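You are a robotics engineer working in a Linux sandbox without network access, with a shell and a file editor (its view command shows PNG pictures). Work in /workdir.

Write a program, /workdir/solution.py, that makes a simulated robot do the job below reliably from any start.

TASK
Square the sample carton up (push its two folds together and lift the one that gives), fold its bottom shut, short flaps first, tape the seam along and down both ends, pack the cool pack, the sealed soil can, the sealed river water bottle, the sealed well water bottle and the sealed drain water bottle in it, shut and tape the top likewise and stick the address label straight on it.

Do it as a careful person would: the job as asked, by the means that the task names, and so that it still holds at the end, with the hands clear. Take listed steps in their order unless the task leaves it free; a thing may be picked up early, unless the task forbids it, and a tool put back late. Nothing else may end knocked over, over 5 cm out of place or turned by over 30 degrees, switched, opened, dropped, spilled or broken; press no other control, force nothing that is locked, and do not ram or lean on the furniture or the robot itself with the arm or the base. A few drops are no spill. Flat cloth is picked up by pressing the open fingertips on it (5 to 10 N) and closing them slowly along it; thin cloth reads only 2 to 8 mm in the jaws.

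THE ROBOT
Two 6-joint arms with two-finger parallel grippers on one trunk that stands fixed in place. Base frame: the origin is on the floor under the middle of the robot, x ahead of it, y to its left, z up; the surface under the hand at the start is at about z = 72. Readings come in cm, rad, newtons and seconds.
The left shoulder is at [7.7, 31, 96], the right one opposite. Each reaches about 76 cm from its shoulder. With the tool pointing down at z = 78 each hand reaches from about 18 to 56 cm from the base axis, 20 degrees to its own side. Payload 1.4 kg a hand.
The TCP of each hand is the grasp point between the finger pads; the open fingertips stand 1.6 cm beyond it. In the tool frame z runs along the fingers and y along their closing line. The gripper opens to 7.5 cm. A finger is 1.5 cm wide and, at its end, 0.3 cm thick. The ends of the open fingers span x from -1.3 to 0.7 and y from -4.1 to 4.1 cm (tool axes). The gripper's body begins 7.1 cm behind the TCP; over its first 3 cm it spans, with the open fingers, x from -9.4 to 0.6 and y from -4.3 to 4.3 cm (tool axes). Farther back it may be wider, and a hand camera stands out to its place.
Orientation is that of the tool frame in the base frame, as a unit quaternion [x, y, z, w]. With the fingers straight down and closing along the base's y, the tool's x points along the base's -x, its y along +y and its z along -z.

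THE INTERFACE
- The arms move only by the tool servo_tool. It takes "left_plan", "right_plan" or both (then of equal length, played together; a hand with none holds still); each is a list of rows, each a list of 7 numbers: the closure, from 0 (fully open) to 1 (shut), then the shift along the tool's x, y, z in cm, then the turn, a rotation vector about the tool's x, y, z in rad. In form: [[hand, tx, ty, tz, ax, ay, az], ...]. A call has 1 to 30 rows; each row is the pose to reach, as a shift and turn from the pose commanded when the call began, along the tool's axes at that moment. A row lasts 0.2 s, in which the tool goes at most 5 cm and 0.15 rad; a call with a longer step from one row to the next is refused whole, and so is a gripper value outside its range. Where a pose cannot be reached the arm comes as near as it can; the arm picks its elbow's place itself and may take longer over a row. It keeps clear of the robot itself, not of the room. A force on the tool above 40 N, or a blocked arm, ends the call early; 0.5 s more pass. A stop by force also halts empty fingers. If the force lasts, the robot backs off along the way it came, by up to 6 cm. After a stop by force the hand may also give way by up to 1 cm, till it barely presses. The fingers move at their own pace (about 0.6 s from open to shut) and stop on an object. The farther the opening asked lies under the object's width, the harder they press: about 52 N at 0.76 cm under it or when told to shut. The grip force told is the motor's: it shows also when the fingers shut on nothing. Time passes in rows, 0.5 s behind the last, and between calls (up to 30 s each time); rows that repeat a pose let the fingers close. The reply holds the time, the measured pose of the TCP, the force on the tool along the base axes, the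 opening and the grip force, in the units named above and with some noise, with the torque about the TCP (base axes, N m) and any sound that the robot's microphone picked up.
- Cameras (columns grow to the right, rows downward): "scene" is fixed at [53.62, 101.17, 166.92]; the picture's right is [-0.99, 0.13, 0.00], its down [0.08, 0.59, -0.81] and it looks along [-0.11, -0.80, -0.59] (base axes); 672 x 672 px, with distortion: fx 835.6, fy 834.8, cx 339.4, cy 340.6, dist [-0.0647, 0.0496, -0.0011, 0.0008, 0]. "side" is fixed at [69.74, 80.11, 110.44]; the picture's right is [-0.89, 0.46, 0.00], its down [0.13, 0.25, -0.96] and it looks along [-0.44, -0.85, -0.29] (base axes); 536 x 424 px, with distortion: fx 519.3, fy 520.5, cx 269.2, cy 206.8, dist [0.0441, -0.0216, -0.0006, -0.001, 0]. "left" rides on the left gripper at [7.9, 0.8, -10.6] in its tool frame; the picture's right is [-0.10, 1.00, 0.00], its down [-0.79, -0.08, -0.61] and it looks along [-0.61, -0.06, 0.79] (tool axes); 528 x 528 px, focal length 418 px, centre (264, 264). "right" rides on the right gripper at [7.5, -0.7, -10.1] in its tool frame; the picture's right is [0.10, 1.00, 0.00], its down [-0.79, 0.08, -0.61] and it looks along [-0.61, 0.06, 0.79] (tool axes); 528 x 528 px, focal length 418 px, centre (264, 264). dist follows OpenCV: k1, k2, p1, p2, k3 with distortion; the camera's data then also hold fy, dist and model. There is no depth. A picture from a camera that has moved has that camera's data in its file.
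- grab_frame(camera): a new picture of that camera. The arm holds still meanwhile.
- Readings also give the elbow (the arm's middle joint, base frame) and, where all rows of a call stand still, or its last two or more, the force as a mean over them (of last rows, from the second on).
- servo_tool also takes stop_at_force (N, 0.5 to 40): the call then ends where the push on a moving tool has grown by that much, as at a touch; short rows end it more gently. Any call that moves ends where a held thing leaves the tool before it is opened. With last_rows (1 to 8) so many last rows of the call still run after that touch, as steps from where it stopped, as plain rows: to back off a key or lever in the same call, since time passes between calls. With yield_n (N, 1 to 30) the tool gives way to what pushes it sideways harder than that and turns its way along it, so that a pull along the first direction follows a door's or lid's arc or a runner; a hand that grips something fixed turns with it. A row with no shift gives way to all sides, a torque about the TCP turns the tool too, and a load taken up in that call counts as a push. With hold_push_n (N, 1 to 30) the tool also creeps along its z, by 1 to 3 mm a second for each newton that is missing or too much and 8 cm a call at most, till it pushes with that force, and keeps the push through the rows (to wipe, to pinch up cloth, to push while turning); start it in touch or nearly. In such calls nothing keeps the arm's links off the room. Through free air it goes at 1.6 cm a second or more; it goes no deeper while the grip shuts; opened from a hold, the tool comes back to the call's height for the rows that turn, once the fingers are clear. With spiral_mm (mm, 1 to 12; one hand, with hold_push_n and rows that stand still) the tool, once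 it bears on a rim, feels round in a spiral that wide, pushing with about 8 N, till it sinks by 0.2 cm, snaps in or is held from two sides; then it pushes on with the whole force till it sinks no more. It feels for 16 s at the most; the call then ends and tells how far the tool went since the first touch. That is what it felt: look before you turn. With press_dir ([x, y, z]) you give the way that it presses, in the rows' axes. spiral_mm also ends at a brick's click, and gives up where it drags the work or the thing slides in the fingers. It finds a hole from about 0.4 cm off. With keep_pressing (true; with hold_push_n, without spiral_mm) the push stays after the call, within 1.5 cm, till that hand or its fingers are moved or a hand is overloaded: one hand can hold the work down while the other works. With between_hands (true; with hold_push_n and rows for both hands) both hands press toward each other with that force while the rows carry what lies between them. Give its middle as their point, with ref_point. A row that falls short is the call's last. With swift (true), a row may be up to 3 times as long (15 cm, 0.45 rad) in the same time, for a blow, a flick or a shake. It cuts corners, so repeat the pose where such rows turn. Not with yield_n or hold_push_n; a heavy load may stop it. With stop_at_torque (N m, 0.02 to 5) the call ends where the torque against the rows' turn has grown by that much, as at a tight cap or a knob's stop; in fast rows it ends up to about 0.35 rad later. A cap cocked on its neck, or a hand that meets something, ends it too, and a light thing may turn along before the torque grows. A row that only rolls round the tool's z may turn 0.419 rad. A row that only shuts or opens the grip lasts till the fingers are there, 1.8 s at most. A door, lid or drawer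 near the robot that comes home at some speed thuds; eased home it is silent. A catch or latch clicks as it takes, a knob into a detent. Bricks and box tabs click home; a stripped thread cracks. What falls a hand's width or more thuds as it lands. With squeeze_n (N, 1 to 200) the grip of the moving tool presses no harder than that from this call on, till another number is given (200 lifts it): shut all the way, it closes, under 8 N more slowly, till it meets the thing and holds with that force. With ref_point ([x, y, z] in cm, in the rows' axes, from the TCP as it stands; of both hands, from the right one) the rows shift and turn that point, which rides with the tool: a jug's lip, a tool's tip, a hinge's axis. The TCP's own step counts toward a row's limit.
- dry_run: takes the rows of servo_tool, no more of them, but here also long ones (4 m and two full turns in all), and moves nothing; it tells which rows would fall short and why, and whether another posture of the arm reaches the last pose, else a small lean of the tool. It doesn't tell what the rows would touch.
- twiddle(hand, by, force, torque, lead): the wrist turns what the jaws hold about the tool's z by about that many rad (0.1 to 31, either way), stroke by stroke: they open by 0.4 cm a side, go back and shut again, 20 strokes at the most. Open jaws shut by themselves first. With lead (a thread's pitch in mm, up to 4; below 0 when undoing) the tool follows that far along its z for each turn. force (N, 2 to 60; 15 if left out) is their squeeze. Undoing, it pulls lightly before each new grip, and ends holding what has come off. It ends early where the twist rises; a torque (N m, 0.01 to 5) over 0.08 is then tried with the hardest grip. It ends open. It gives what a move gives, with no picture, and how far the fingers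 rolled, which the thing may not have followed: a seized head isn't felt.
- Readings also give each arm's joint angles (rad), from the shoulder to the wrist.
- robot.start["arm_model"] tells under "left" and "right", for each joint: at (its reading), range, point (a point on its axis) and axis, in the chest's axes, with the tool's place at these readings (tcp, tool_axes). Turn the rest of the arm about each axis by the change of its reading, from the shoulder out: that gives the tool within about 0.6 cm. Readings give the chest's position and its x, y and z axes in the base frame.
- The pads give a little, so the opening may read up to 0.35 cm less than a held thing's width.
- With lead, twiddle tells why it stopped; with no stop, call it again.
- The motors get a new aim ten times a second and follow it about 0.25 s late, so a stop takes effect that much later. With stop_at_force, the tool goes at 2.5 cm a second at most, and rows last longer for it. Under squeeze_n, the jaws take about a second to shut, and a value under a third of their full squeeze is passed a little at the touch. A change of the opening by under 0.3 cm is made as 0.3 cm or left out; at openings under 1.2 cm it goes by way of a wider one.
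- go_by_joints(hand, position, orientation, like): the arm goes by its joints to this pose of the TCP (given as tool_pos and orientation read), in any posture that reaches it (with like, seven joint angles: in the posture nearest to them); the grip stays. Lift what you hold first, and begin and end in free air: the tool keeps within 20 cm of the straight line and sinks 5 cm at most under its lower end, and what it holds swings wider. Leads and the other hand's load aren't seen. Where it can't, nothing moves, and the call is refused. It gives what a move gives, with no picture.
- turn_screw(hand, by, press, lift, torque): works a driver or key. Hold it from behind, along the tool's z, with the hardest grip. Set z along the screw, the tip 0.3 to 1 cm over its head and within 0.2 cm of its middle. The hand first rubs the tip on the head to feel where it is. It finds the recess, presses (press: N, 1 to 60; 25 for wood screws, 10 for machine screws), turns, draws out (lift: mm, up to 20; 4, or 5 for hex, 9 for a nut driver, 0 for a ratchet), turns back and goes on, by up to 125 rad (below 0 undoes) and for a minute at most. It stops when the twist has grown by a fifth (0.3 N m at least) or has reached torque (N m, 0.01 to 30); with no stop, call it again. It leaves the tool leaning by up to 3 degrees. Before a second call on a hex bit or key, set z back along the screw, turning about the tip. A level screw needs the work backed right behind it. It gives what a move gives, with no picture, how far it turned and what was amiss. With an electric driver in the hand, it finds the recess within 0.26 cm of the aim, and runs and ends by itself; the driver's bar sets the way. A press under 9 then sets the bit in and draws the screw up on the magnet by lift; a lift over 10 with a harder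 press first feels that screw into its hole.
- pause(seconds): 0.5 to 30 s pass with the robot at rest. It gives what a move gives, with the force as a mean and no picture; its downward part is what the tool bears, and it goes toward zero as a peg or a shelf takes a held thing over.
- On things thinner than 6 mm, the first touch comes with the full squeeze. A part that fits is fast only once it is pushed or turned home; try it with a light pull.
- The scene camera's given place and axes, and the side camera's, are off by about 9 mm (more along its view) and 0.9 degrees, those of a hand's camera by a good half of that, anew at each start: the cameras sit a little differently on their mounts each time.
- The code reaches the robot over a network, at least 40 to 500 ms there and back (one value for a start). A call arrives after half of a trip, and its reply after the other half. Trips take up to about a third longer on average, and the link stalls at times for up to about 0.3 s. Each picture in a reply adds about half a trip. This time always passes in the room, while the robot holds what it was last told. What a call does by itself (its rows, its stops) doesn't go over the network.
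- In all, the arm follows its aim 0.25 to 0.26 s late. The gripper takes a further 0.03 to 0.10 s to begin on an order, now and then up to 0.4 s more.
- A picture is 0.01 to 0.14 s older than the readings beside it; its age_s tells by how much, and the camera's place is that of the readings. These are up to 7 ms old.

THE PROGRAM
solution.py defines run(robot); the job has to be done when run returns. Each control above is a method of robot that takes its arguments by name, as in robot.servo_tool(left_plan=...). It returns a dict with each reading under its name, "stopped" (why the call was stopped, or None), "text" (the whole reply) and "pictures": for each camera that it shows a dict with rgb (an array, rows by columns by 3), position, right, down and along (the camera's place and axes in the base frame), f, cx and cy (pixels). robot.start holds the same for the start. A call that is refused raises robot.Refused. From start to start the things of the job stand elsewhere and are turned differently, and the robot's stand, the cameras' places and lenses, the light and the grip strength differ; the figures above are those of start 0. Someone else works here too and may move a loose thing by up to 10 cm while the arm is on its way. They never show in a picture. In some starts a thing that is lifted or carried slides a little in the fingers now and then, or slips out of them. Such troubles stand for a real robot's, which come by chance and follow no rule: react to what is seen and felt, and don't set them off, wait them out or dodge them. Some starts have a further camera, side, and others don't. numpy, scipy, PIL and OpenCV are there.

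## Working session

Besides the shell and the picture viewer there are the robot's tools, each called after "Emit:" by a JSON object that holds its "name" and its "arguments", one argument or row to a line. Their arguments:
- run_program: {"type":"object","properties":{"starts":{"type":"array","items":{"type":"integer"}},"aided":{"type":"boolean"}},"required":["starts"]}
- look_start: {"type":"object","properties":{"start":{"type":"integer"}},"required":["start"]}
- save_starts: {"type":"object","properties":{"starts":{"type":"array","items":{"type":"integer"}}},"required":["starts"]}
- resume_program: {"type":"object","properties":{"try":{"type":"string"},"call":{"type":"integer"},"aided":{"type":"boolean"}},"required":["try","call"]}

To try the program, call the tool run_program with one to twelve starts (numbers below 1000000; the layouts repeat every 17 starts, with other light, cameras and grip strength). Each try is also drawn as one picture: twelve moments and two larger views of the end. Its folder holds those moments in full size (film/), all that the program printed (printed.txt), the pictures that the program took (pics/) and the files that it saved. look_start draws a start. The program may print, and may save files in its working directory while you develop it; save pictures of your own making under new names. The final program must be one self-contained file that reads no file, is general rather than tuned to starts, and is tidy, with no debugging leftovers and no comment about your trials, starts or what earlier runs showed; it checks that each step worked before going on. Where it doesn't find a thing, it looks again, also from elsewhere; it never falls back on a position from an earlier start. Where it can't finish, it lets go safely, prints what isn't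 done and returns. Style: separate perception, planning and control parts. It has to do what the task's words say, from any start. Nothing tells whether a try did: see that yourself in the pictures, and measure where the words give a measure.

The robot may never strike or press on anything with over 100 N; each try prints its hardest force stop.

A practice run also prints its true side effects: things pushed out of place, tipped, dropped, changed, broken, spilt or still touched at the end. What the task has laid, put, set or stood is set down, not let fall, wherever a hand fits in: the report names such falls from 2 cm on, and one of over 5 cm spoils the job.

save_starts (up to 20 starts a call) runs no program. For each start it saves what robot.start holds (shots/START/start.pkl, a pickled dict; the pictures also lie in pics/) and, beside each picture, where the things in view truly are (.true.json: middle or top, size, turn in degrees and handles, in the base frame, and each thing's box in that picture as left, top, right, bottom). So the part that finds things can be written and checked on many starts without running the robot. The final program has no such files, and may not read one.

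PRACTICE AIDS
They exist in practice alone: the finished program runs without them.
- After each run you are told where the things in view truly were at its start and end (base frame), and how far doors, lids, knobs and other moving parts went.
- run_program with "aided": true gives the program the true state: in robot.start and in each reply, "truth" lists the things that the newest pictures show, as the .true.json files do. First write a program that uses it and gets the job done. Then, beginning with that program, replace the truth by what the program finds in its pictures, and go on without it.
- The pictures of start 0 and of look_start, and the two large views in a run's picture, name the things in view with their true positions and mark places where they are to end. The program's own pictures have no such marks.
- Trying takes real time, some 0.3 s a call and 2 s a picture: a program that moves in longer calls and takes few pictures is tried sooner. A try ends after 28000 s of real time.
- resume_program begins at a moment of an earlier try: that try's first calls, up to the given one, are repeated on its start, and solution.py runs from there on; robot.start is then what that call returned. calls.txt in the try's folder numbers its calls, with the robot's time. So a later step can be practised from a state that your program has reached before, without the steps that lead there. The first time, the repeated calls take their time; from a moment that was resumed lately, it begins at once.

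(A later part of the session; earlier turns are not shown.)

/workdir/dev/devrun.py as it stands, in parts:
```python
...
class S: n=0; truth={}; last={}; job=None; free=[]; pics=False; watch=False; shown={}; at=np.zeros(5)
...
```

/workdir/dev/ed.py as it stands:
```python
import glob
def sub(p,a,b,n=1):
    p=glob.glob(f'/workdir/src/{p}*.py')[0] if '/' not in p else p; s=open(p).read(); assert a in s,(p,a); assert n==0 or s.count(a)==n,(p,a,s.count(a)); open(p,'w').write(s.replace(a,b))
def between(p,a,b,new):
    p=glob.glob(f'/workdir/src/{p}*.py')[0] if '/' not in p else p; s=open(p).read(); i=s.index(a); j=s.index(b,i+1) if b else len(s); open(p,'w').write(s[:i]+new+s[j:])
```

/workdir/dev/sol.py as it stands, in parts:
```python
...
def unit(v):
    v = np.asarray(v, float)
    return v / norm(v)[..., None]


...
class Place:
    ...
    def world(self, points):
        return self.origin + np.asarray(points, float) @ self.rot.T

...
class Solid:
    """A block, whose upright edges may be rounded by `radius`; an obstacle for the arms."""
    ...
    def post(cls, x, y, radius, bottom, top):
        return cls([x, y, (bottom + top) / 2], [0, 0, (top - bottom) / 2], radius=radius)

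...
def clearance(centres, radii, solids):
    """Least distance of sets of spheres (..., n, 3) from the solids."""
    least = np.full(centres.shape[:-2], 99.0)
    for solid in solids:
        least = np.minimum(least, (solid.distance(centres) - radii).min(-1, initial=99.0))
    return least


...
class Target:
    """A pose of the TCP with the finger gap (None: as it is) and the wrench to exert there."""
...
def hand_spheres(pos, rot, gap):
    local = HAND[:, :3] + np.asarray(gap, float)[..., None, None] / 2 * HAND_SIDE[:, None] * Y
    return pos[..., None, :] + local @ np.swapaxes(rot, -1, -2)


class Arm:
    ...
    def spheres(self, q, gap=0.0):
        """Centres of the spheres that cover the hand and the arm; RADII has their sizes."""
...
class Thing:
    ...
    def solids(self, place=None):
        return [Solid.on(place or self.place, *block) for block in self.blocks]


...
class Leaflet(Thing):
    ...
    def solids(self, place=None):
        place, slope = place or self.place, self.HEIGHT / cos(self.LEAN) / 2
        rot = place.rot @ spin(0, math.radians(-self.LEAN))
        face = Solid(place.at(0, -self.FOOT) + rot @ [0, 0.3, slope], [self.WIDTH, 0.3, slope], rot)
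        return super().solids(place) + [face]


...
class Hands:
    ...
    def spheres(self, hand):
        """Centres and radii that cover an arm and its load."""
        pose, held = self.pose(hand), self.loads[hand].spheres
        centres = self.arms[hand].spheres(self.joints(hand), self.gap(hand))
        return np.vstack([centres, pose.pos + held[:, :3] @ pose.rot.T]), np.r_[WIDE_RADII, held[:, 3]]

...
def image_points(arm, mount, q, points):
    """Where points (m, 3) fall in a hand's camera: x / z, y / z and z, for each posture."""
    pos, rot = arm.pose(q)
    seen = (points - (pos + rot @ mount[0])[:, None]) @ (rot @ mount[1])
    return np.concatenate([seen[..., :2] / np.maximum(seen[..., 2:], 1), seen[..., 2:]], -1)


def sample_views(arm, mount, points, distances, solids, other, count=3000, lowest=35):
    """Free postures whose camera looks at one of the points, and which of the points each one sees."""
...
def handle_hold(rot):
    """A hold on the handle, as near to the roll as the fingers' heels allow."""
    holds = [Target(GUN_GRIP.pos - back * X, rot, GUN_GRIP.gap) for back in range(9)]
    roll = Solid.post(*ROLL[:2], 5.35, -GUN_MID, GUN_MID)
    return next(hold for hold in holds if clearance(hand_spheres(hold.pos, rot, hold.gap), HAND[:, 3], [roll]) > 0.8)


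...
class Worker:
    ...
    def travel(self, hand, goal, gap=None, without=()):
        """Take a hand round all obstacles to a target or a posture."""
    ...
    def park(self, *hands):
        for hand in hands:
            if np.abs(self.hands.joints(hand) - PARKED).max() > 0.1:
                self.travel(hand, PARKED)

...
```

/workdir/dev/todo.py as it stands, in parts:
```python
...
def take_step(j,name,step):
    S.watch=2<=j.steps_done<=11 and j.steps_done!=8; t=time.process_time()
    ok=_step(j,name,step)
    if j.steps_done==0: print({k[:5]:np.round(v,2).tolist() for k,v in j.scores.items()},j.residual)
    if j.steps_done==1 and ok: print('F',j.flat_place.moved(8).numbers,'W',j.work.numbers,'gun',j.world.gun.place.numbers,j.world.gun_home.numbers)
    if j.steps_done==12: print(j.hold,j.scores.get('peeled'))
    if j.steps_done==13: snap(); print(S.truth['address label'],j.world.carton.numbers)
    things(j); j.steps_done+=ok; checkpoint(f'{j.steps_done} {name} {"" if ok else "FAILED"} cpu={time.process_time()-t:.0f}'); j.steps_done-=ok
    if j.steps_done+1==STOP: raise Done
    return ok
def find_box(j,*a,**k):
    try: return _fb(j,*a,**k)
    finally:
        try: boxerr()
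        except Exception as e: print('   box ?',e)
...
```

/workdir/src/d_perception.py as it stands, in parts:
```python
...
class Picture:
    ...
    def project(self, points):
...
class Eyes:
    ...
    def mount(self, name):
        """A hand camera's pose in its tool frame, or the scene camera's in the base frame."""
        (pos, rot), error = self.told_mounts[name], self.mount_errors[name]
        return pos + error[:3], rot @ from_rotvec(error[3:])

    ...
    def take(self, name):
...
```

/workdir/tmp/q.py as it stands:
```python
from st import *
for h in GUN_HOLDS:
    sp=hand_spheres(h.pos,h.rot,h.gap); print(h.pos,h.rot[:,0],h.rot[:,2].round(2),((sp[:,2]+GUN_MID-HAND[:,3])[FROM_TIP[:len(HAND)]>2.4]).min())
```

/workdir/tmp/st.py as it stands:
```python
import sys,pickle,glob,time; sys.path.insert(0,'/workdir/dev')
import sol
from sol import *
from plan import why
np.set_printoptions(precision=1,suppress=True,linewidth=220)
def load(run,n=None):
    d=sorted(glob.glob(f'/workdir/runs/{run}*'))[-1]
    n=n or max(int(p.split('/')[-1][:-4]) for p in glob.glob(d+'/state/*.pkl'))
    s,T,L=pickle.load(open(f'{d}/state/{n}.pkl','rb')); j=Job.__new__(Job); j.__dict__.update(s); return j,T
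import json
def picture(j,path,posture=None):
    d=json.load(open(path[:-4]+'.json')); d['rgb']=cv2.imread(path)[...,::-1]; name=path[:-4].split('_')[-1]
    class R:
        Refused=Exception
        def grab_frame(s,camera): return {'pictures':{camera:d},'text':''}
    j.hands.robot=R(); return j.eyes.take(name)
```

```bash
cd /workdir/dev; python3 - <<'EOF'
from ed import *
between('f_','def handle_hold(rot):','    Target.tip(ROLLER + 1.7','''def handle_hold(rot):
    """A hold on the handle, as near to the roll as the fingers' heels allow; none if they don't."""
    holds = [Target(GUN_GRIP.pos - back * X, rot, GUN_GRIP.gap) for back in range(9)]
    roll = Solid.post(*ROLL[:2], 5.35, -GUN_MID, GUN_MID)
    return [hold for hold in holds if clearance(hand_spheres(hold.pos, rot, hold.gap), HAND[:, 3], [roll]) > 0.8][:1]


# Holds for sliding the gun on the table: by the handle, or by the roller with the blade between the fingers.
GUN_HOLDS = [hold for dip, rolls in ((90, (0,)), (75, (0, 180)), (60, (0,))) for head in (0, 180) for roll in rolls
             for hold in handle_hold(aim(head, dip, roll))] + [
''')
EOF
./build; cd ../tmp; python3 q.py; (python3 p4.py 0 1 2 3 4 5 6 7 > p4a.txt &  python3 p4.py 9 10 11 12 13 14 15 16 > p4b.txt; wait); cut -c1-175 p4a.txt p4b.txt
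```

```text
[-12.2  -1.7  -0.6] [-1.  0. -0.] [ 0.  0. -1.] 2.0
[-5.2 -1.7 -0.6] [ 1. -0. -0.] [-0.  0. -1.] 2.0
[-8.2 -1.7 -0.6] [-1.   0.  -0.3] [ 0.3  0.  -1. ] 2.3521244110302497
[-5.2 -1.7 -0.6] [1.  0.  0.3] [ 0.3  0.  -1. ] 1.6274310847431908
[-5.2 -1.7 -0.6] [ 1.  -0.  -0.3] [-0.3  0.  -1. ] 2.3521244110302497
[-5.2 -1.7 -0.6] [-0.9  0.  -0.5] [ 0.5  0.  -0.9] 2.4892304845413262
[-6.2 -1.7 -0.6] [ 0.9 -0.  -0.5] [-0.5  0.  -0.9] 2.4892304845413262
[12.6 -3.6  1.3] [-0.7  0.6 -0.3] [ 0.2 -0.2 -0.9] 4.398446194481729
[12.8 -3.8  1.4] [-0.7  0.7 -0.2] [ 0.1 -0.1 -1. ] 4.231606997223592
[13.  -4.   1.4] [-0.7  0.7  0. ] [-0.  0. -1.] 3.9999999999999996
[13.2 -4.1  1.4] [-0.7  0.7  0.2] [-0.1  0.1 -1. ] 3.7106624642227994
[13.4 -4.3  1.3] [-0.7  0.6  0.3] [-0.2  0.2 -0.9] 3.3723857645047226
0 t1 gun 7 [-2.3 -3.3 22.5] 2.7 3.0 t6 28 39 1.1 W [ 44. -18. -60.] H [ 36.2 -17.  -92. ] 2.0 F [ 40. -16. -63.] sq [((52, -20), 1.8), ((52, 42), 1.8)] up 1.5 ('right', (60, 0
1 t1 gun 8 [-3.4 -4.9 30. ] 1.3 2.7 t4 7 24 0.1 W [ 44. -16. -60.] H [ 36.2 -15.  -92. ] 3.6 F [ 41.5 -16.  -51. ] sq [((46, -35), 0.8), ((60, 68), 0.8)] up 1.4 ('right', (35,
2 t1 gun 7 [-2.3 -3.3 30. ] 2.8 3.6 t6 23 39 0.7 W [ 44. -18. -60.] H [ 36.2 -17.  -92. ] 2.0 F [ 40. -16. -99.] sq [((52, 30), 3.2), ((52, 42), 3.4)] up 2.1 ('right', (60, 0,
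3 t1 gun 8 [-3.4 -4.9 30. ] 1.3 2.7 t1 8 3 0.3 W [ 42. -20. -60.] H [ 34.2 -19.  -92. ] 0.4 F [  40.   -2. -111.] sq [((52, 30), 3.2), ((52, 0), 2.4)] up 1.5 ('right', (60, 25
4 t1 gun 8 [-3.4 -4.9 37.5] 1.3 2.3 t6 28 41 0.9 W [ 44. -16. -60.] H [ 36.2 -15.  -92. ] 4.9 F [  43.  -14. -111.] sq [((52, 30), 3.2), ((52, 42), 3.2)] up 2.7 ('right', (35,
5 t1 gun 8 [-3.4 -4.9 30. ] 1.3 2.7 t6 28 38 0.3 W [ 44. -18. -60.] H [ 36.2 -17.  -92. ] 2.0 F [ 40. -12. -69.] sq [((52, 0), 2.4), ((52, 42), 1.7)] up 1.5 ('right', (60, 25,
6 t1 gun 7 [  7.7  -3.  -60. ] 2.8 2.4 t6 24 38 1.1 W [ 44. -18. -60.] H [ 36.2 -17.  -92. ] 2.0 F [  40.  -12. -105.] sq [((52, 30), 3.2), ((52, 15), 2.8)] up 3.0 ('right', (
7 t1 gun 0 [ -0.2 -10.2  30. ] 2.5 3.1 t1 22 7 0.6 W [ 42. -10. -60.] H [ 37.5  -8.6 -76. ] 4.0 F [  41.5    0.  -105. ] sq [((52, 30), 3.2), ((52, 42), 2.9)] up 3.0 ('left', 
9 t1 gun 0 [ -0.2 -10.2  30. ] 2.5 2.9 t2 40 12 0.9 W [ 44. -16. -60.] H [ 36.2 -15.  -92. ] 2.9 F [  43.  -10. -111.] sq [((52, 30), 3.2), ((52, 30), 3.2)] up 3.0 ('right', (
10 no staging t2 43 14 0.6 W [ 42. -10. -60.] H [ 37.5  -8.6 -76. ] 4.0 F [  40.   -4. -105.] sq [((52, 30), 3.2), ((52, 30), 2.7)] up 2.2 ('left', (60, -25, 90)) -76.0 slide 
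10 t46 gun 9 [  8.7  -0.6 -56.2] 0.1 -4.0 
11 t1 gun 7 [-2.3 -3.3 22.5] 2.7 3.6 t6 22 42 0.3 W [ 44. -18. -60.] H [ 36.2 -17.  -92. ] 2.0 F [ 40. -12. -63.] sq [((52, -20), 1.8), ((52, 42), 2.7)] up 1.4 ('right', (60, 
12 no staging t3 24 14 0.6 W [ 42. -10. -60.] H [ 37.5  -8.6 -76. ] 4.0 F [ 41.5  -2.  -99. ] sq [((52, 30), 3.2), ((52, 42), 3.1)] up 3.0 ('left', (60, -25, 90)) -76.0 slide 
12 t28 gun 9 [  8.7  -0.6 -56.2] 0.1 -4.0 
13 t1 gun 8 [-3.4 -4.9 37.5] 1.3 2.3 t4 21 23 0.9 W [ 44. -16. -60.] H [ 36.2 -15.  -92. ] 4.9 F [  38.5  -10.  -105. ] sq [((52, 30), 3.2), ((52, 15), 2.3)] up 1.8 ('right', 
14 t1 gun 8 [-3.4 -4.9 37.5] 1.5 2.3 t6 18 38 1.1 W [ 44. -18. -60.] H [ 36.2 -17.  -92. ] 2.0 F [  38.5  -18.  -105. ] sq [((52, 30), 3.2), ((52, 15), 2.3)] up 1.9 ('right', 
15 t1 gun 0 [-2.  -0.3 15. ] 5.8 3.6 t3 42 20 1.1 W [ 44. -18. -60.] H [ 36.2 -17.  -92. ] 2.0 F [  41.5  -26.  -105. ] sq [((52, 30), 3.2), ((52, 30), 3.2)] up 3.0 ('right', 
16 t1 gun 0 [-1.1 -1.6  0. ] 2.8 2.6 t1 7 2 -0.7 W [ 40. -20. -60.] H [ 32.2 -19.  -92. ] 1.5 F [ 38.5 -16.  -99. ] sq [((52, 30), 3.2), ((52, 30), 3.2)] up 1.5 ('right', (60,
```

Emit:
{"name": "resume_program", "arguments": {
  "try": "109_start2",
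  "call": 305,
  "aided": true
}}

```text
start 2: the program ran to its end; ended at 834 s after 85 calls; force stops 0; side effects: none; picture: runs/121_start2/film.png
truly, at the start (base frame, cm): sample carton middle [33.2, -16.5, 72.2], turned -104.0 degrees; cool pack middle [47.6, 2.4, 73.2], turned 16.0 degrees; sample carton inside top [28.9, -15.4, 80.3], turned -104.0 degrees; sealed soil can middle [67.9, 14.2, 73.6], turned -102.0 degrees; sealed river water bottle middle [54.5, -6.1, 75.8], turned -73.0 degrees; sealed well water bottle middle [54.8, 12.8, 75.8], turned 154.0 degrees; sealed drain water bottle middle [60.1, -13.7, 75.8], turned -106.0 degrees; address label middle [67.8, -4.5, 79.5], turned -141.0 degrees; sample carton left wall middle [34.1, -13.1, 72.8], turned to 2.0 degrees (shut 90.0, open 0.0); sample carton left top flap middle [42.6, -15.2, 72.8], turned to 0.0 degrees (shut 90.0, open 0.0); sample carton front top flap middle [42.1, -18.7, 72.2], turned to 0.0 degrees (shut 90.0, open 0.0); sample carton left bottom flap middle [25.6, -10.9, 72.8], turned to 0.0 degrees (shut 90.0, open 0.0); sample carton front bottom flap middle [24.4, -14.2, 72.2], turned to 0.0 degrees (shut 90.0, open 0.0); sample carton back wall middle [29.3, -32.0, 73.1], turned to 178.0 degrees (shut 90.0, open 0.0); sample carton back top flap middle [38.1, -34.2, 73.1], turned to 0.0 degrees (shut 90.0, open 0.0); sample carton back bottom flap middle [20.4, -29.7, 73.1], turned to 0.0 degrees (shut 90.0, open 0.0)
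truly, at the end (base frame, cm): sample carton middle [35.4, -24.3, 85.1], turned -47.0 degrees; cool pack middle [60.1, -31.8, 73.2], turned 41.0 degrees; sample carton inside top [41.4, -18.7, 89.6], turned -47.0 degrees; sealed soil can middle [67.9, 14.2, 73.6], turned -102.0 degrees; sealed river water bottle middle [64.0, 1.9, 75.8], turned -101.0 degrees; sealed well water bottle middle [54.8, 12.8, 75.8], turned 154.0 degrees; sealed drain water bottle middle [62.5, -13.4, 75.8], turned -111.0 degrees; address label middle [67.8, -4.5, 79.5], turned -141.0 degrees; sample carton front bottom flap middle [38.4, -21.5, 90.2], turned to 90.2 degrees (shut 90.0, open 0.0); sample carton left bottom flap middle [36.3, -13.5, 89.8], turned to 90.0 degrees (shut 90.0, open 0.0); sample carton left wall middle [33.7, -10.4, 85.1], turned to 87.6 degrees (shut 90.0, open 0.0); sample carton back bottom flap middle [44.9, -16.4, 90.2], turned to 90.3 degrees (shut 90.0, open 0.0); sample carton right bottom flap middle [46.9, -24.5, 89.8], turned to 90.0 degrees (shut 90.0, open 0.0); sample carton back wall middle [47.9, -13.7, 85.1], turned to 92.4 degrees (shut 90.0, open 0.0); sample carton front top flap middle [35.4, -24.3, 76.0], turned to 0.4 degrees (shut 90.0, open 0.0); sample carton right wall middle [49.6, -27.5, 85.1], turned to 87.6 degrees (shut 90.0, open 0.0)
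truly, parts that move: sample carton left wall turns from 90 (shut) to 0 (open) degrees: 2 at the start, 2 to 88 on the way, 87.6 at the end; sample carton left top flap turns from 90 (shut) to 0 (open) degrees: 0 at the start, -1.1 to 0 on the way, -1 at the end; sample carton front top flap turns from 90 (shut) to 0 (open) degrees: 0 at the start, 0 to 0.8 on the way, 0.4 at the end; sample carton left bottom flap turns from 90 (shut) to 0 (open) degrees: 0 at the start, 0 to 90 on the way, 90 at the end; sample carton front bottom flap turns from 90 (shut) to 0 (open) degrees: 0 at the start, 0 to 90.3 on the way, 90.2 at the end; sample carton back wall turns from 90 (shut) to 0 (open) degrees: 178 at the start, 92 to 178 on the way, 92.4 at the end; sample carton back top flap turns from 90 (shut) to 0 (open) degrees: 0 at the start, 0 to 1.7 on the way, 1.6 at the end; sample carton back bottom flap turns from 90 (shut) to 0 (open) degrees: 0 at the start, 0 to 90.3 on the way, 90.3 at the end
```

```bash
cd /workdir; dev/summ 121; sed -n '/take_gun/,$p' runs/121_start2/log.txt | sed 's/ a[0-9] g2.2//' | cut -c1-160 | head -90
```

```text
--- 121_start2: 7@390 end@390 
#333 take_gun:2942 R 7,-58,86 e-0.1,0.2,-0.6 | roller 24.4,-37.9,-3.0 
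#334 tape_seam:3041 R 48,-43,101 e-0.1,0.0,-1.3 | roller 16.3,-9.9,-7.9 
#335 tape_seam:3041 R 52,-31,105 e0.2,0.1,-0.8 | roller 16.8,0.7,-5.5 
#336 tape_seam:3041 R 52,-31,105 e0.3,-0.1,0.3 | roller 17.6,0.6,-4.5 
#337 roll:2967 R 51,-29,105 e0.4,-0.2,0.4 | roller 14.9,0.7,-4.3 
#338 roll:2967 R 50,-28,105 e0.1,0.1,0.2 F-4,5,0 | roller 13.0,0.2,-4.6  heard: rip
#339 roll:2967 R 49,-28,105 e0.2,0.1,-0.1 F-4,5,0 | roller 13.0,0.1,-4.5 
#340 roll:2967 R 49,-28,107 e0.0,0.1,-0.0 F-4,5,0 | roller 12.9,-0.2,-2.7  heard: rip
#341 roll:2967 R 50,-28,109 e0.0,-0.0,-0.2 F-4,5,0 | roller 12.9,-0.2,-1.3  heard: rip
#342 roll:2967 R 50,-28,109 e-0.3,0.2,0.5 F-2,2,0 | roller 12.4,-0.1,0.2 
#343 roll:2967 R 50,-28,110 e-0.5,0.6,-0.1 F-1,2,0 | roller 11.5,0.0,0.7 
#344 roll:2967 R 48,-27,111 e-0.0,-0.4,-0.3 F0,0,-8 | roller 11.2,-0.6,0.9  heard: rip
#345 roll:2967 R 48,-26,110 e0.1,-0.7,-0.0 F-0,1,-8 | roller 11.4,-0.1,0.8 
#346 roll:2967 R 47,-24,110 e0.7,-1.5,-0.0 F-0,1,-8 | roller 11.3,-0.1,0.9 
#347 roll:2967 R 46,-23,110 e0.2,-0.3,0.1 F-0,1,-8 | roller 7.7,0.5,1.0  heard: rip
#348 roll:2967 R 45,-22,110 e0.0,-0.2,0.1 F-0,1,-8 | roller 5.8,0.1,1.0  heard: rip
#349 roll:2967 R 44,-21,110 e0.0,-0.2,0.1 F-0,1,-8 | roller 4.1,-0.1,0.9  heard: rip
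#350 roll:2967 R 44,-21,110 e-0.1,-0.1,0.1 F0,0,-10 | roller 4.0,-0.1,1.0 
#351 tape_seam:3045 L 42,-12,92 e-0.5,-0.2,-0.0 a1 g0.0 
#352 tape_seam:3046 L 42,-12,90 e-0.6,-0.4,0.7 a2 g0.0 F0,0,-3 
#353 bear_down:731 L 42,-12,90 e-0.7,-0.4,0.7 a2 g0.0 F0,0,-12 
#354 roll:2967 R 44,-21,110 e-0.1,-0.2,0.1 F0,0,-8 | roller 4.0,-0.1,0.9 
#355 roll:2967 R 42,-18,110 e0.2,-0.5,-0.0 F0,0,-8 | roller 3.3,-0.1,0.9  heard: rip
#356 roll:2967 R 40,-15,110 e0.1,-0.4,-0.1 F0,0,-8 | roller 1.8,-0.2,0.9  heard: rip
#357 roll:2967 R 37,-12,109 e0.1,-0.5,-0.2 F0,0,-8 | roller 0.5,-0.3,0.9 
#358 roll:2967 R 35,-9,108 e0.4,-0.6,-0.5 F0,0,-8 | roller -0.5,-0.1,0.8  heard: rip
#359 roll:2967 R 33,-6,107 e0.5,-0.3,-0.5 F0,0,-8 | roller -2.1,0.2,0.8  heard: rip
#360 roll:2967 R 31,-3,105 e0.7,-0.0,-0.5 F0,0,-8 | roller -3.6,0.4,0.8 
#361 roll:2967 R 29,-1,103 e0.7,0.3,-0.4 F0,0,-8 | roller -5.4,0.5,0.9  heard: rip
#362 roll:2967 R 27,1,101 e0.7,0.5,-0.4 F0,0,-8 | roller -6.9,0.4,1.0  heard: rip
#363 roll:2967 R 26,2,99 e0.7,0.9,0.2 F0,0,-8 | roller -8.8,0.5,1.0  heard: rip
#364 roll:2967 R 24,4,98 e0.8,1.1,0.1 F0,0,-8 | roller -10.2,0.4,1.0  heard: rip
#365 roll:2967 R 24,4,99 e0.3,1.6,-0.1 F0,0,-6 | roller -12.5,0.6,-0.6 
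#366 roll:2967 R 23,5,98 e0.7,0.9,0.5 | roller -13.5,-0.3,-1.6 
#367 roll:2967 R 23,5,98 e1.0,0.3,0.8 F4,-5,0 | roller -12.3,-0.8,-0.9  heard: rip
   T [34.3, -23.9, 85.1] yaw -50 tilt 90 |
#368 roll:2967 R 24,5,98 e0.8,0.6,0.9 F4,-5,0 | roller -12.1,0.1,-0.9 
#369 roll:2967 R 25,4,99 e0.8,0.6,0.9 F4,-5,0 | roller -11.8,0.4,-1.8 
   T [35.0, -24.2, 85.1] yaw -49 tilt 90 |
#370 roll:2967 R 25,2,99 e0.8,0.6,0.8 F4,-5,0 | roller -11.8,0.2,-3.2  heard: rip
#371 roll:2967 R 26,1,99 e0.7,0.9,1.0 F4,-5,0 | roller -11.6,0.3,-3.6 
#372 roll:2967 R 26,1,100 e0.8,0.8,1.0 F4,-5,0 | roller -11.6,0.3,-3.6 
#373 roll:2967 R 27,-0,101 e0.7,0.7,1.0 F4,-5,0 | roller -11.5,-0.0,-3.7 
#374 roll:2967 R 27,-1,102 e0.7,0.6,1.1 F4,-5,0 | roller -11.5,-0.1,-3.7 
   T [35.3, -24.3, 85.1] yaw -48 tilt 90 |
#375 roll:2967 R 28,-2,102 e0.6,0.6,1.0 F4,-5,0 | roller -11.3,0.0,-3.7  heard: snap
   T [35.5, -24.3, 85.1] yaw -48 tilt 90 | Bt=2
#376 roll:2967 R 26,0,102 e0.7,0.3,0.8 | roller -14.2,-0.3,-3.9 
#377 tape_seam:3052 L 42,-12,99 e-0.5,-0.0,-0.9 a2 g0.0 
#378 park:2262 L 37,51,111 e0.2,0.2,-0.8 a1 g0.0 
#379 tape_seam:3054 R 26,0,112 e0.3,-0.3,0.8 | roller -14.0,-0.9,5.7 
#380 lay_gun:2956 R 39,-50,110 e0.0,0.2,-1.4 | roller 18.9,-13.3,0.8 
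#381 lay_gun:2956 R 7,-58,86 e0.1,0.7,-2.1 | roller 24.4,-37.6,-4.4 
#382 lay_gun:2956 R 7,-58,86 e0.1,0.4,-0.8 | roller 24.5,-37.7,-3.3 
#383 lay_gun:2957 R 7,-58,75 e0.3,0.0,-0.9 | roller 25.0,-37.8,-13.9 
#384 lay_gun:2958 R 7,-58,72 e0.5,0.2,-0.0 F0,0,-4 | roller 24.9,-37.5,-15.5 
#385 release_gun:2903 R 7,-58,72 e0.5,0.5,0.2 a1 g4.4 
#386 release_gun:2904 R 7,-58,80 e0.4,0.0,-0.7 a1 g4.4 
#387 park:2262 R 37,-51,111 e-0.0,0.0,-1.2 a2 g4.4 
#389 look_at:2312 R 25,-20,109 e0.3,0.1,-0.7 a2 g7.5 
   box  [ 41.5 -19.2 -47.3  86.4  90.1  89.6  90.8  88.7] err [-0.2 -0.2 -0.3 -0.9  0.1 -0.7  0.8 -1.5] (np.float64(0.9295154185022027), 2)
   off river[-2.  -1.9  0. ] drain[-2.2 -0.6  0. ]
== checkpoint 390 7 tape the bottom  cpu=3 t=834
== checkpoint 390 end t=834
```

```bash
cd /workdir/dev; python3 - <<'EOF'
from ed import *
sub('./todo.py',"    if j.steps_done==12: print","    if j.steps_done in (6,11) and ok: ends(j)\n    if j.steps_done==12: print")
sub('./todo.py',"def find_box(j","""def ends(j):
    b=j.world.carton; out=[]
    for hand,s in ((RIGHT,1),(LEFT,-1)):
        arm=j.arms[hand]; c=b.place.at(s*END_U,0,b.top-4); n=s*b.place.u
        q,seen,eyes=sample_views(arm,j.eyes.mount(hand),c[None],(18,30),j.world.solids(),j.hands.spheres(OTHER[hand]),3000)
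        x,y,_=np.moveaxis(image_points(arm,j.eyes.mount(hand),q,c[None]),-1,0)
        sc=unit(eyes-c)@n-3*((abs(x[:,0])>.4)|(y[:,0]<-.4)|(y[:,0]>-.1))
        j.travel(hand,q[sc.argmax()],FULL_GAP); p=j.eyes.take(hand); rgb=S.reply['pictures'][hand]['rgb']; j.park(hand)
        vv,hh=np.meshgrid(np.arange(-9,9,.05),np.arange(1,-11,-.05)); P=b.place.world(np.dstack([0*vv+s*END_U,s*vv,b.top+hh]))
        px=p.project(P); px=(px[0] if isinstance(px,tuple) else px).astype(np.float32)
        im=cv2.remap(np.ascontiguousarray(rgb[...,::-1]),px[...,0],px[...,1],cv2.INTER_LINEAR)
        for d in range(0,11): cv2.line(im,(0,20+20*d),(25 if d%5==0 else 12,20+20*d),(0,255,255),1)
        out.append(im)
    cv2.imwrite(f'ends{j.steps_done+1}.png',np.hstack(out))
def find_box(j""")
EOF
grep -n "def project" -A12 ../src/d_perception.py; sed -i 's/^STOP=.*/STOP=None/' todo.py
```

```text
52:    def project(self, points):
53-        seen = (points - self.pos) @ self.rot
54-        xy = np.clip(seen[..., :2] / np.maximum(seen[..., 2:], 0.1), -3, 3)
55-        if self.distortion.any():
56-            k1, k2, p1, p2, k3 = self.distortion
57-            square = np.minimum((xy ** 2).sum(-1, keepdims=True), 1.2)
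58-            xy = xy * (1 + square * (k1 + square * (k2 + square * k3)) + 2 * xy @ [[p2], [p1]]) + square * [p2, p1]
59-        return xy * self.focal + self.centre
60-
61-    def sample(self, pixels):
62-        rows, columns = self.classes.shape
63-        x, y = np.moveaxis(np.rint(pixels).astype(int), -1, 0)
64-        inside = (x >= 0) & (x < columns) & (y >= 0) & (y < rows)
```

Emit:
{"name": "resume_program", "arguments": {
  "try": "109_start4",
  "call": 570,
  "aided": true
}}

```text
start 4: the program ran to its end; ended at 1895 s after 170 calls; force stops 0; side effects: none; picture: runs/122_start4/film.png
truly, at the start (base frame, cm): sample carton middle [32.4, -5.6, 72.2], turned -122.0 degrees; cool pack middle [50.1, 14.2, 73.2], turned -134.0 degrees; sample carton inside top [28.6, -3.3, 80.3], turned -122.0 degrees; sealed soil can middle [57.4, -2.0, 73.6], turned 33.0 degrees; sealed river water bottle middle [61.7, -16.3, 75.8], turned -38.0 degrees; sealed well water bottle middle [52.5, 6.5, 75.8], turned -76.0 degrees; sealed drain water bottle middle [45.9, 20.4, 75.8], turned -93.0 degrees; address label middle [69.2, -2.7, 79.5], turned -128.0 degrees; carton leaflet middle [31.1, -64.2, 85.3], turned -134.0 degrees; sample carton left bottom flap middle [26.8, 2.0, 72.8], turned to 0.0 degrees (shut 90.0, open 0.0); sample carton left wall middle [34.2, -2.7, 72.8], turned to 2.0 degrees (shut 90.0, open 0.0); sample carton front bottom flap middle [24.6, -0.8, 72.2], turned to 0.0 degrees (shut 90.0, open 0.0); red tape gun middle [8.2, -47.2, 74.9], turned -35.0 degrees; sample carton left top flap middle [41.6, -7.3, 72.8], turned to 0.0 degrees (shut 90.0, open 0.0); sample carton right top flap middle [29.4, -26.8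, 72.5], turned to -0.0 degrees (shut 90.0, open 0.0); sample carton back top flap middle [31.6, -24.0, 73.1], turned to 0.0 degrees (shut 90.0, open 0.0)
truly, at the end (base frame, cm): sample carton middle [49.3, -13.6, 77.2], turned -63.0 degrees; cool pack middle [41.9, -16.8, 73.9], turned 117.0 degrees; sample carton inside top [42.0, -17.3, 72.8], turned -63.0 degrees; sealed soil can middle [42.0, -17.7, 76.7], turned 69.0 degrees; sealed river water bottle middle [37.3, -9.1, 76.5], turned 81.0 degrees; sealed well water bottle middle [45.6, -25.8, 76.5], turned -178.0 degrees; sealed drain water bottle middle [36.8, -19.9, 76.1], turned 135.0 degrees; address label middle [45.0, -14.9, 82.5], turned -152.0 degrees; carton leaflet middle [31.1, -64.2, 85.3], turned -134.0 degrees; sample carton right top flap middle [45.5, -24.1, 81.9], turned to 89.8 degrees (shut 90.0, open 0.0); sample carton back top flap middle [38.4, -19.2, 82.3], turned to 89.6 degrees (shut 90.0, open 0.0)
truly, parts that move: sample carton left bottom flap turns from 90 (shut) to 0 (open) degrees: 0 at the start, 0 to 114.8 on the way, 89.7 at the end; sample carton left wall turns from 90 (shut) to 0 (open) degrees: 2 at the start, 2 to 120.2 on the way, 89.9 at the end; sample carton front bottom flap turns from 90 (shut) to 0 (open) degrees: 0 at the start, -4.8 to 90.3 on the way, 90 at the end; sample carton left top flap turns from 90 (shut) to 0 (open) degrees: 0 at the start, -1.3 to 107.6 on the way, 89.8 at the end; sample carton right top flap turns from 90 (shut) to 0 (open) degrees: -0 at the start, -0.6 to 104 on the way, 89.8 at the end; sample carton back top flap turns from 90 (shut) to 0 (open) degrees: 0 at the start, -2.4 to 90.3 on the way, 89.6 at the end; sample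 carton back wall turns from 90 (shut) to 0 (open) degrees: 178 at the start, 59.8 to 178 on the way, 90.2 at the end; sample carton back bottom flap turns from 90 (shut) to 0 (open) degrees: 0 at the start, -6.7 to 90.3 on the way, 90 at the end
```

```bash
cd /workdir; dev/summ 122; cat runs/122_start4/printed.txt; cat src/l_erect.py; sed -n '1,/^# Folding/p' src/f_motions.py
```

```text
--- 122_start4: 12@675 13@689 14@718 15@735 end@740 
The carton is packed, taped and labelled.

AJAR = 28                                # a tube that is sheared flatter than this can't be stood up


class Erector(Packer):
    """From the flat carton to the square tube, standing bottom up."""

    def style(self, motion, subject, **conditions):
        """The best style for a motion among the things as they stand."""
        solids = self.world.solids(self.world.carton)
        (style,), (room,) = motion.rate(self.arms[motion.hand], subject, solids, **conditions)
        if room < -1:
            raise Setback('no room for the hand')
        return style

    def way(self, motion, subject, **conditions):
        return motion.way(subject, *self.style(motion, subject, **conditions))

    def slide_flat(self, goal):
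        """Slide the flat carton to a place under a fingertip of each hand."""
        hands, world, flat = self.hands, self.world, self.world.carton
        for _ in range(5):
            if flat.place.moved(8).distance(goal.moved(8)) < 1.2 and abs(wrap(flat.place.yaw - goal.yaw)) < 4:
                return
            path, ways = slide_path(world, goal), None
            for count in (9, 5) if path else ():
                ways = ways or plan_slide(world, self.arms, path[:count], world.solids(flat))
            if not ways:
                raise Setback('no way to slide the carton')
            self.approach(**{hand: way[0].raised(5) for hand, way in ways.items()})
            self.confirm(flat, *HANDS)
            hands.move(**{hand: way[0].raised(1.2) for hand, way in ways.items()})
            hands.move(CREEP, ramp=0.7, **{hand: [way[0], way[0].pushing(-4 * Z)] for hand, way in ways.items()})
            hands.move(1.2, **{hand: [b.pushing(2.2 * unit(b.pos - a.pos + 1e-6) - 4 * Z) for a, b in zip(way, way[1:])]
                               for hand, way in ways.items()})
            hands.move(**{hand: [way[-1], way[-1].raised(7)] for hand, way in ways.items()})
            flat.place = path[len(ways[LEFT]) - 1]
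            self.find(flat)

    def pop_open(self, flat, start):
        """Press the right fold against the left fingertip and lift it. Returns the carton's place if it gave.

        Only a push near the seam between the two layers opens the carton; a lower one clamps it shut.
        """
        hands = self.hands
        hands.skim(RIGHT, start, -8 * flat.u)
        touch = Target.tip(hands.pose(RIGHT).point(), start.rot)
        flat, lifted = flat.moved(flat.local(touch.point())[0] - 0.2 - FLAT_ENDS[1]), touch.raised(2.5)
        hands.move(0.5, right=[touch.pushing(-3 * flat.u), lifted.pushing(-5 * flat.u)])
        if hands.lag(RIGHT) @ flat.u > -1.2:
            hands.move(0.6, right=[lifted.pushing(-16 * flat.u), prising(flat, 22, start.rot),
                                           prising(flat, 38, start.rot)])
            if norm(hands.pose(RIGHT).point() - flat.at(FLAT_ENDS[0])) < 38.1:
                return flat
            hands.move(0.6, right=[lifted.pushing(-3 * flat.u), touch.pushing(-3 * flat.u)])
        else:
            hands.move(0.6, right=lifted.shifted(2 * flat.u))
        hands.move(0.6, right=touch.shifted(2 * flat.u + 0.5 * Z))
        return None

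    def prise_flat(self, stop, lift):
        """Set a fingertip on the table beyond each fold and make the right fold give. Returns the carton's place."""
        hands, flat = self.hands, self.world.flat.place
        self.approach(left=stop[0], right=lift[0])
        self.confirm(self.world.flat, *HANDS)
        hands.move(1.0, left=stop[1].raised(1.3), right=lift[1].raised(1.3))
        hands.move(CREEP, left=stop[1].raised(-0.6), right=lift[1].raised(-0.6))
        floor, rot = hands.pose(RIGHT).point()[2], lift[0].rot
        hands.move(CREEP, left=stop[1].shifted(hands.lag(LEFT) - 0.9 * Z), right=lift[1].raised(floor - TABLE_Z + 1.2))
        for height in (0.84, 0.98, 0.7, 0.9, 0.6):
            opened = self.pop_open(flat, Target.tip([*hands.targets[RIGHT].point()[:2], floor + height], rot))
            if opened:
                return opened
        raise Setback('the fold does not give')

    def reach_folds(self, stop, rot):
        """Set a fingertip at each fold of a tube that is only ajar."""
        hands, tube = self.hands, self.world.carton
        self.approach(left=stop[0], right=Target.tip(fold_arc(tube.place, tube.shear, 19) + 3 * Z, rot, 0))
        self.confirm_box(*HANDS)
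        hands.move(1.0, left=stop[1].raised(1.3), right=Target.tip(fold_arc(tube.place, tube.shear, 18), rot))
        hands.move(CREEP, left=stop[1].raised(-0.9), right=prising(tube.place, tube.shear, rot).slack())

    def square_up(self):
        """Push the carton's folds together and lift the right one, till the tube stays open."""
        hands, carton = self.hands, self.world.carton
        stop, lift = self.way(STOP_FOLD, carton.place), self.way(LIFT_FOLD, carton.place)
        rot = lift[0].rot
        if carton is self.world.flat:
            place, reached = self.prise_flat(stop, lift), 38
        else:
            place, reached = carton.place, carton.shear
            self.reach_folds(stop, rot)
        self.world.carton = Box(place, TUBE_SHEAR, lying=True)
        hands.move(1.0, right=[prising(place, angle, rot) for angle in np.linspace(reached + 12, 110, 5)])
        back = [(angle, 15.9) for angle in range(100, 49, -10)] + [(42, 17.5), (40, 21)]
        hands.move(1.0, right=[Target.tip(fold_arc(place, *stop), rot) for stop in back])
        hands.move(left=[stop[1].raised(2), stop[0].raised(8).shifted(-3 * place.u)],
                   right=Target.tip(fold_arc(place, 45, 27), rot))

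    def open_carton(self):
        world = self.world
        if world.carton is world.flat:
            self.slide_flat(self.flat_place)
        if world.carton is world.flat or world.carton.lying and world.carton.shear < AJAR:
            self.square_up()
            if self.find_box(15, 3).shear < AJAR:
                raise Setback('the carton has closed again')

    def stand_up(self):
        """Stand the lying tube on its top flaps at the work place."""
        self.open_carton()
        lying = self.world.carton
        if lying.lying:
            room, hand, style, standing = plan_raising(self.arms, lying, self.holding_place(), self.world.solids(lying))
            if room < -1:
                raise Setback('no room to stand the carton up')
            self.raise_by_flap(hand, standing, *style)
            if self.find_box(15, 8, or_else=[lying]).lying:
                raise Setback('the carton does not stand')

    def raise_by_flap(self, hand, standing, dip, skew, roll):
        """Lift the lying carton by its uppermost flap, carry it to its place and set it down on end."""
        hands, lying = self.hands, self.world.carton
        fork = fork_flap(lying, dip, skew, roll)
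        self.approach(**{hand: fork[0]})
        self.confirm_box(hand)
        hands.move(1.2, **{hand: fork[1:]})
        hands.grip(hand, 0)
        if hands.gap(hand) < 0.12:
            raise Setback('the flap is not in the fingers')
        self.world.carton = standing
        hands.move(1.5, 5, **{hand: carry_tube(lying, standing, skew, roll)})
        hands.grip(hand, 2.0)
        upright = raised_flap(lying_like(standing), 88, 72, skew, roll).opened(3.5)
        hands.move(1.0, **{hand: [upright, upright.raised(FORK_DEPTH + 3)]})

    def holding_place(self):
        return plan_holding(self.world, self.arms, self.work)[0]

    def hold_square(self):
        """Pinch both short flaps and pull the tube square."""
        hands, box, place = self.hands, self.world.carton, self.holding_place()
        self.approach(**{hand: pinch_end(box, hand).opened(5).backed(PINCH_HOVER) for hand in HANDS})
        self.confirm_box(*HANDS)
        hands.move(1.2, **{hand: pinch_end(box, hand).opened(5) for hand in HANDS})
        hands.move(rest=4, **{hand: pinch_end(box, hand) for hand in HANDS})
        if min(map(hands.gap, HANDS)) < 0.12:
            raise Setback('a short flap is not in the fingers')
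        stages = [box.at(box.place.toward(place, 0.5), (box.shear + 90) / 2), box.at(place, 90),
                  box.at(place.moved(yaw=-8), 100), box.at(place, 92)]
        hands.move(1.2, 5, **{hand: [pinch_end(stage, hand) for stage in stages] for hand in HANDS})
        lag = sum(map(hands.lag, HANDS)) / 2
        self.world.carton = box.at(place.moved(v=0.7 * lag @ place.v), 90)
# ---- the hands' motions

HOME = Place()
PAD = np.array([0.0, 0.0, 0.8])          # between the pads, near the fingertips


class Motion:
    """A step of one hand. way(subject, *style) gives its targets; the styles come best first.

    An awkward style counts as having little room, so it is used only where no other will do.
    """

    def __init__(self, hand, way, *choices, awkward=lambda *style: False):
        self.hand, self.way, self.styles = hand, way, list(itertools.product(*choices))
        self.most_room = np.array([0.8 if awkward(*style) else 9.0 for style in self.styles])

    def rate(self, arm, subject, solids, frames=(HOME,), work=(), **conditions):
        """For each frame by which the subject may be moved: the best style and the room along its way."""
        ways = [self.way(subject, *style) for style in self.styles]
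        pos, rot, gap = (np.array([[getattr(target, part) for target in way] for way in ways])
                         for part in ('pos', 'rot', 'gap'))
        rooms = np.tile(1.5 + room_at_work(pos, rot, gap, work).min(-1) if work else self.most_room, (len(frames), 1))
        fit = rooms[0] > min(1.5, rooms.max() - 0.5) if work else rooms[0] > 0
        origins = np.array([frame.origin for frame in frames])[:, None, None]
        axes = np.array([frame.rot for frame in frames])[:, None, None]
        for batch in np.array_split(np.arange(len(frames)), min(len(frames), 1 + len(frames) * pos.size // 30000)):
            poses = origins[batch] + apply(axes[batch], pos[fit] - HOME.origin), axes[batch] @ rot[fit]
            cells = np.ix_(batch, fit)
            rooms[cells] = np.minimum(rooms[cells], ease(arm, *poses, gap[fit], solids, **conditions).min(-1))
        best = (np.minimum(rooms, 3) - 0.4 * np.linspace(0, 1, len(ways)) - 99 * ~fit).argmax(-1)
        return [self.styles[index] for index in best], rooms[np.arange(len(frames)), best]

    def sweep(self, subject, style):
        """The spheres of the hand along its way."""
        centres = np.vstack([hand_spheres(target.pos, target.rot, target.gap) for target in self.way(subject, *style)])
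        return np.c_[centres, np.resize(HAND[:, 3], len(centres))]


def finger(side, gap):
    """The end of one open finger, in the tool frame."""
    return TIP + side * gap / 2 * Y


# Squaring up. The subject is the flat carton's place.

def stop_fold(flat, dip, head):
    return [Target.tip(flat.at(FLAT_ENDS[0] + u, 0, height), flat.aim(head, dip, head / 2 - 90), 0)
            for u, height in ((-2.4, 4), (-1.6, 0))]


def fold_arc(flat, angle, radius):
    return flat.at(HALF_LENGTH + radius * cos(angle), 0, radius * sin(angle))


def prising(flat, angle, rot):
    """The fingertips on the lifted fold, pushing it toward the other fold as hard as the creases need."""
    point = fold_arc(flat, angle, 15.9) + 0.4 * Z
    force = np.interp(angle, (10, 22, 38, 60, 110), (16, 13, 10, 6.5, 4))
    return Target.tip(point, rot).pushing(force * unit(flat.at(FLAT_ENDS[0]) - point))


def lift_fold(flat, dip, head):
    points = [flat.at(FLAT_ENDS[1] + 2, 0, height) for height in (4, 0)]
    points += [fold_arc(flat, angle, 15.8) for angle in (0, 55, 110)] + [fold_arc(flat, 40, 21)]
    return [Target.tip(point, flat.aim(180 - head, dip, 90 - head / 2), 0) for point in points]


STOP_FOLD = Motion(LEFT, stop_fold, (46, 52, 60), (15, 0, 30, 42, -20, -35), awkward=lambda dip, head: dip > 55)
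LIFT_FOLD = Motion(RIGHT, lift_fold, (46, 52, 60), (15, 0, 30, 42, 55, 68), awkward=lambda dip, head: max(dip, head) > 54)

# Standing up. The fingers fork the upper wall's flap, the lower one lifts it, then both pinch it.

FORK_DEPTH = 3.8


def raised_flap(box, tilt, dip, skew, roll):
    """The hand at the flap while the tube is tipped up about its far end."""
    rise, reach = 2 * HALF_WIDTH * sin(box.shear), box.middle + FLAT_SIDE - FORK_DEPTH
    point = box.place.at(1.4 * HALF_WIDTH * cos(box.shear), box.middle - reach * cos(tilt) + rise * sin(tilt),
                         reach * sin(tilt) + rise * cos(tilt))
    gap = 0.9 + 1.15 * FORK_DEPTH * sin(max(0, dip - tilt))
    rot = turn(box.place.u, -dip) @ box.place.aim(90 + skew, 0, roll)
    return Target.tip(point, rot, gap, finger(-np.sign(roll), gap))


def hanging_tilt(box):
    """The tilt at which the box hangs in balance from its flap."""
    return 56 if box.on_flaps else 45


def fork_flap(box, dip, skew, roll):
    hooked = raised_flap(box, 0, dip, skew, roll)
    under = hooked.opened(hooked.gap + 2.2).shifted(-0.5 * Z)
    outside = under.shifted(-(FORK_DEPTH + 2) * box.place.v)
    return [outside.raised(7), outside, under] + [raised_flap(box, tilt, max(dip, tilt), skew, roll)
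                                                  for tilt in np.linspace(0, hanging_tilt(box) - 8, 5)]


def lying_like(box):
    """The lying tube that would become this standing one if it were tipped up on the spot."""
    foot = box.place.world(-HALF_WIDTH * heading(box.shear))
    return Box(Place(*foot[:2], box.place.yaw).moved(v=-box.middle), box.shear, True, box.on_flaps)


def carry_stages(lying, standing):
    """The tube's places, tilts and heights while it is carried to where it shall stand, and set down leaning."""
    goal, hanging = lying_like(standing).place, hanging_tilt(lying)
    stages = (0, 0, -8, 0), (0.1, 1.5, -4, 1.5), (0.55, 1.5, 4, 1.5), (1, 0, 13, 1.4), (1, 0, 16, 0), (1, 0, 79 - hanging, 0)
    return [(lying.at(lying.place.toward(goal, share).moved(v=-back)), hanging + tilt, height)
            for share, back, tilt, height in stages]


def carry_tube(lying, standing, skew, roll):
    """While the tube hangs, its flap bends a little."""
    return [raised_flap(box, tilt, tilt + 4 * height, skew, roll).opened(0).raised(height)
            for box, tilt, height in carry_stages(lying, standing)]


def raise_box(boxes, dip, skew, roll):
    """From the first of the boxes, which lies, to the second, which stands."""
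    return fork_flap(boxes[0], dip, skew, roll) + carry_tube(*boxes, skew, roll)


FORK_STYLES = (35, 48, 60), (0, 25, -25), (90, -90)
FORK_FLAP = {hand: Motion(hand, fork_flap, *FORK_STYLES) for hand in HANDS}
RAISE_BOX = {hand: Motion(hand, raise_box, *FORK_STYLES) for hand in HANDS}

# Folding. The subject is the standing box.
```

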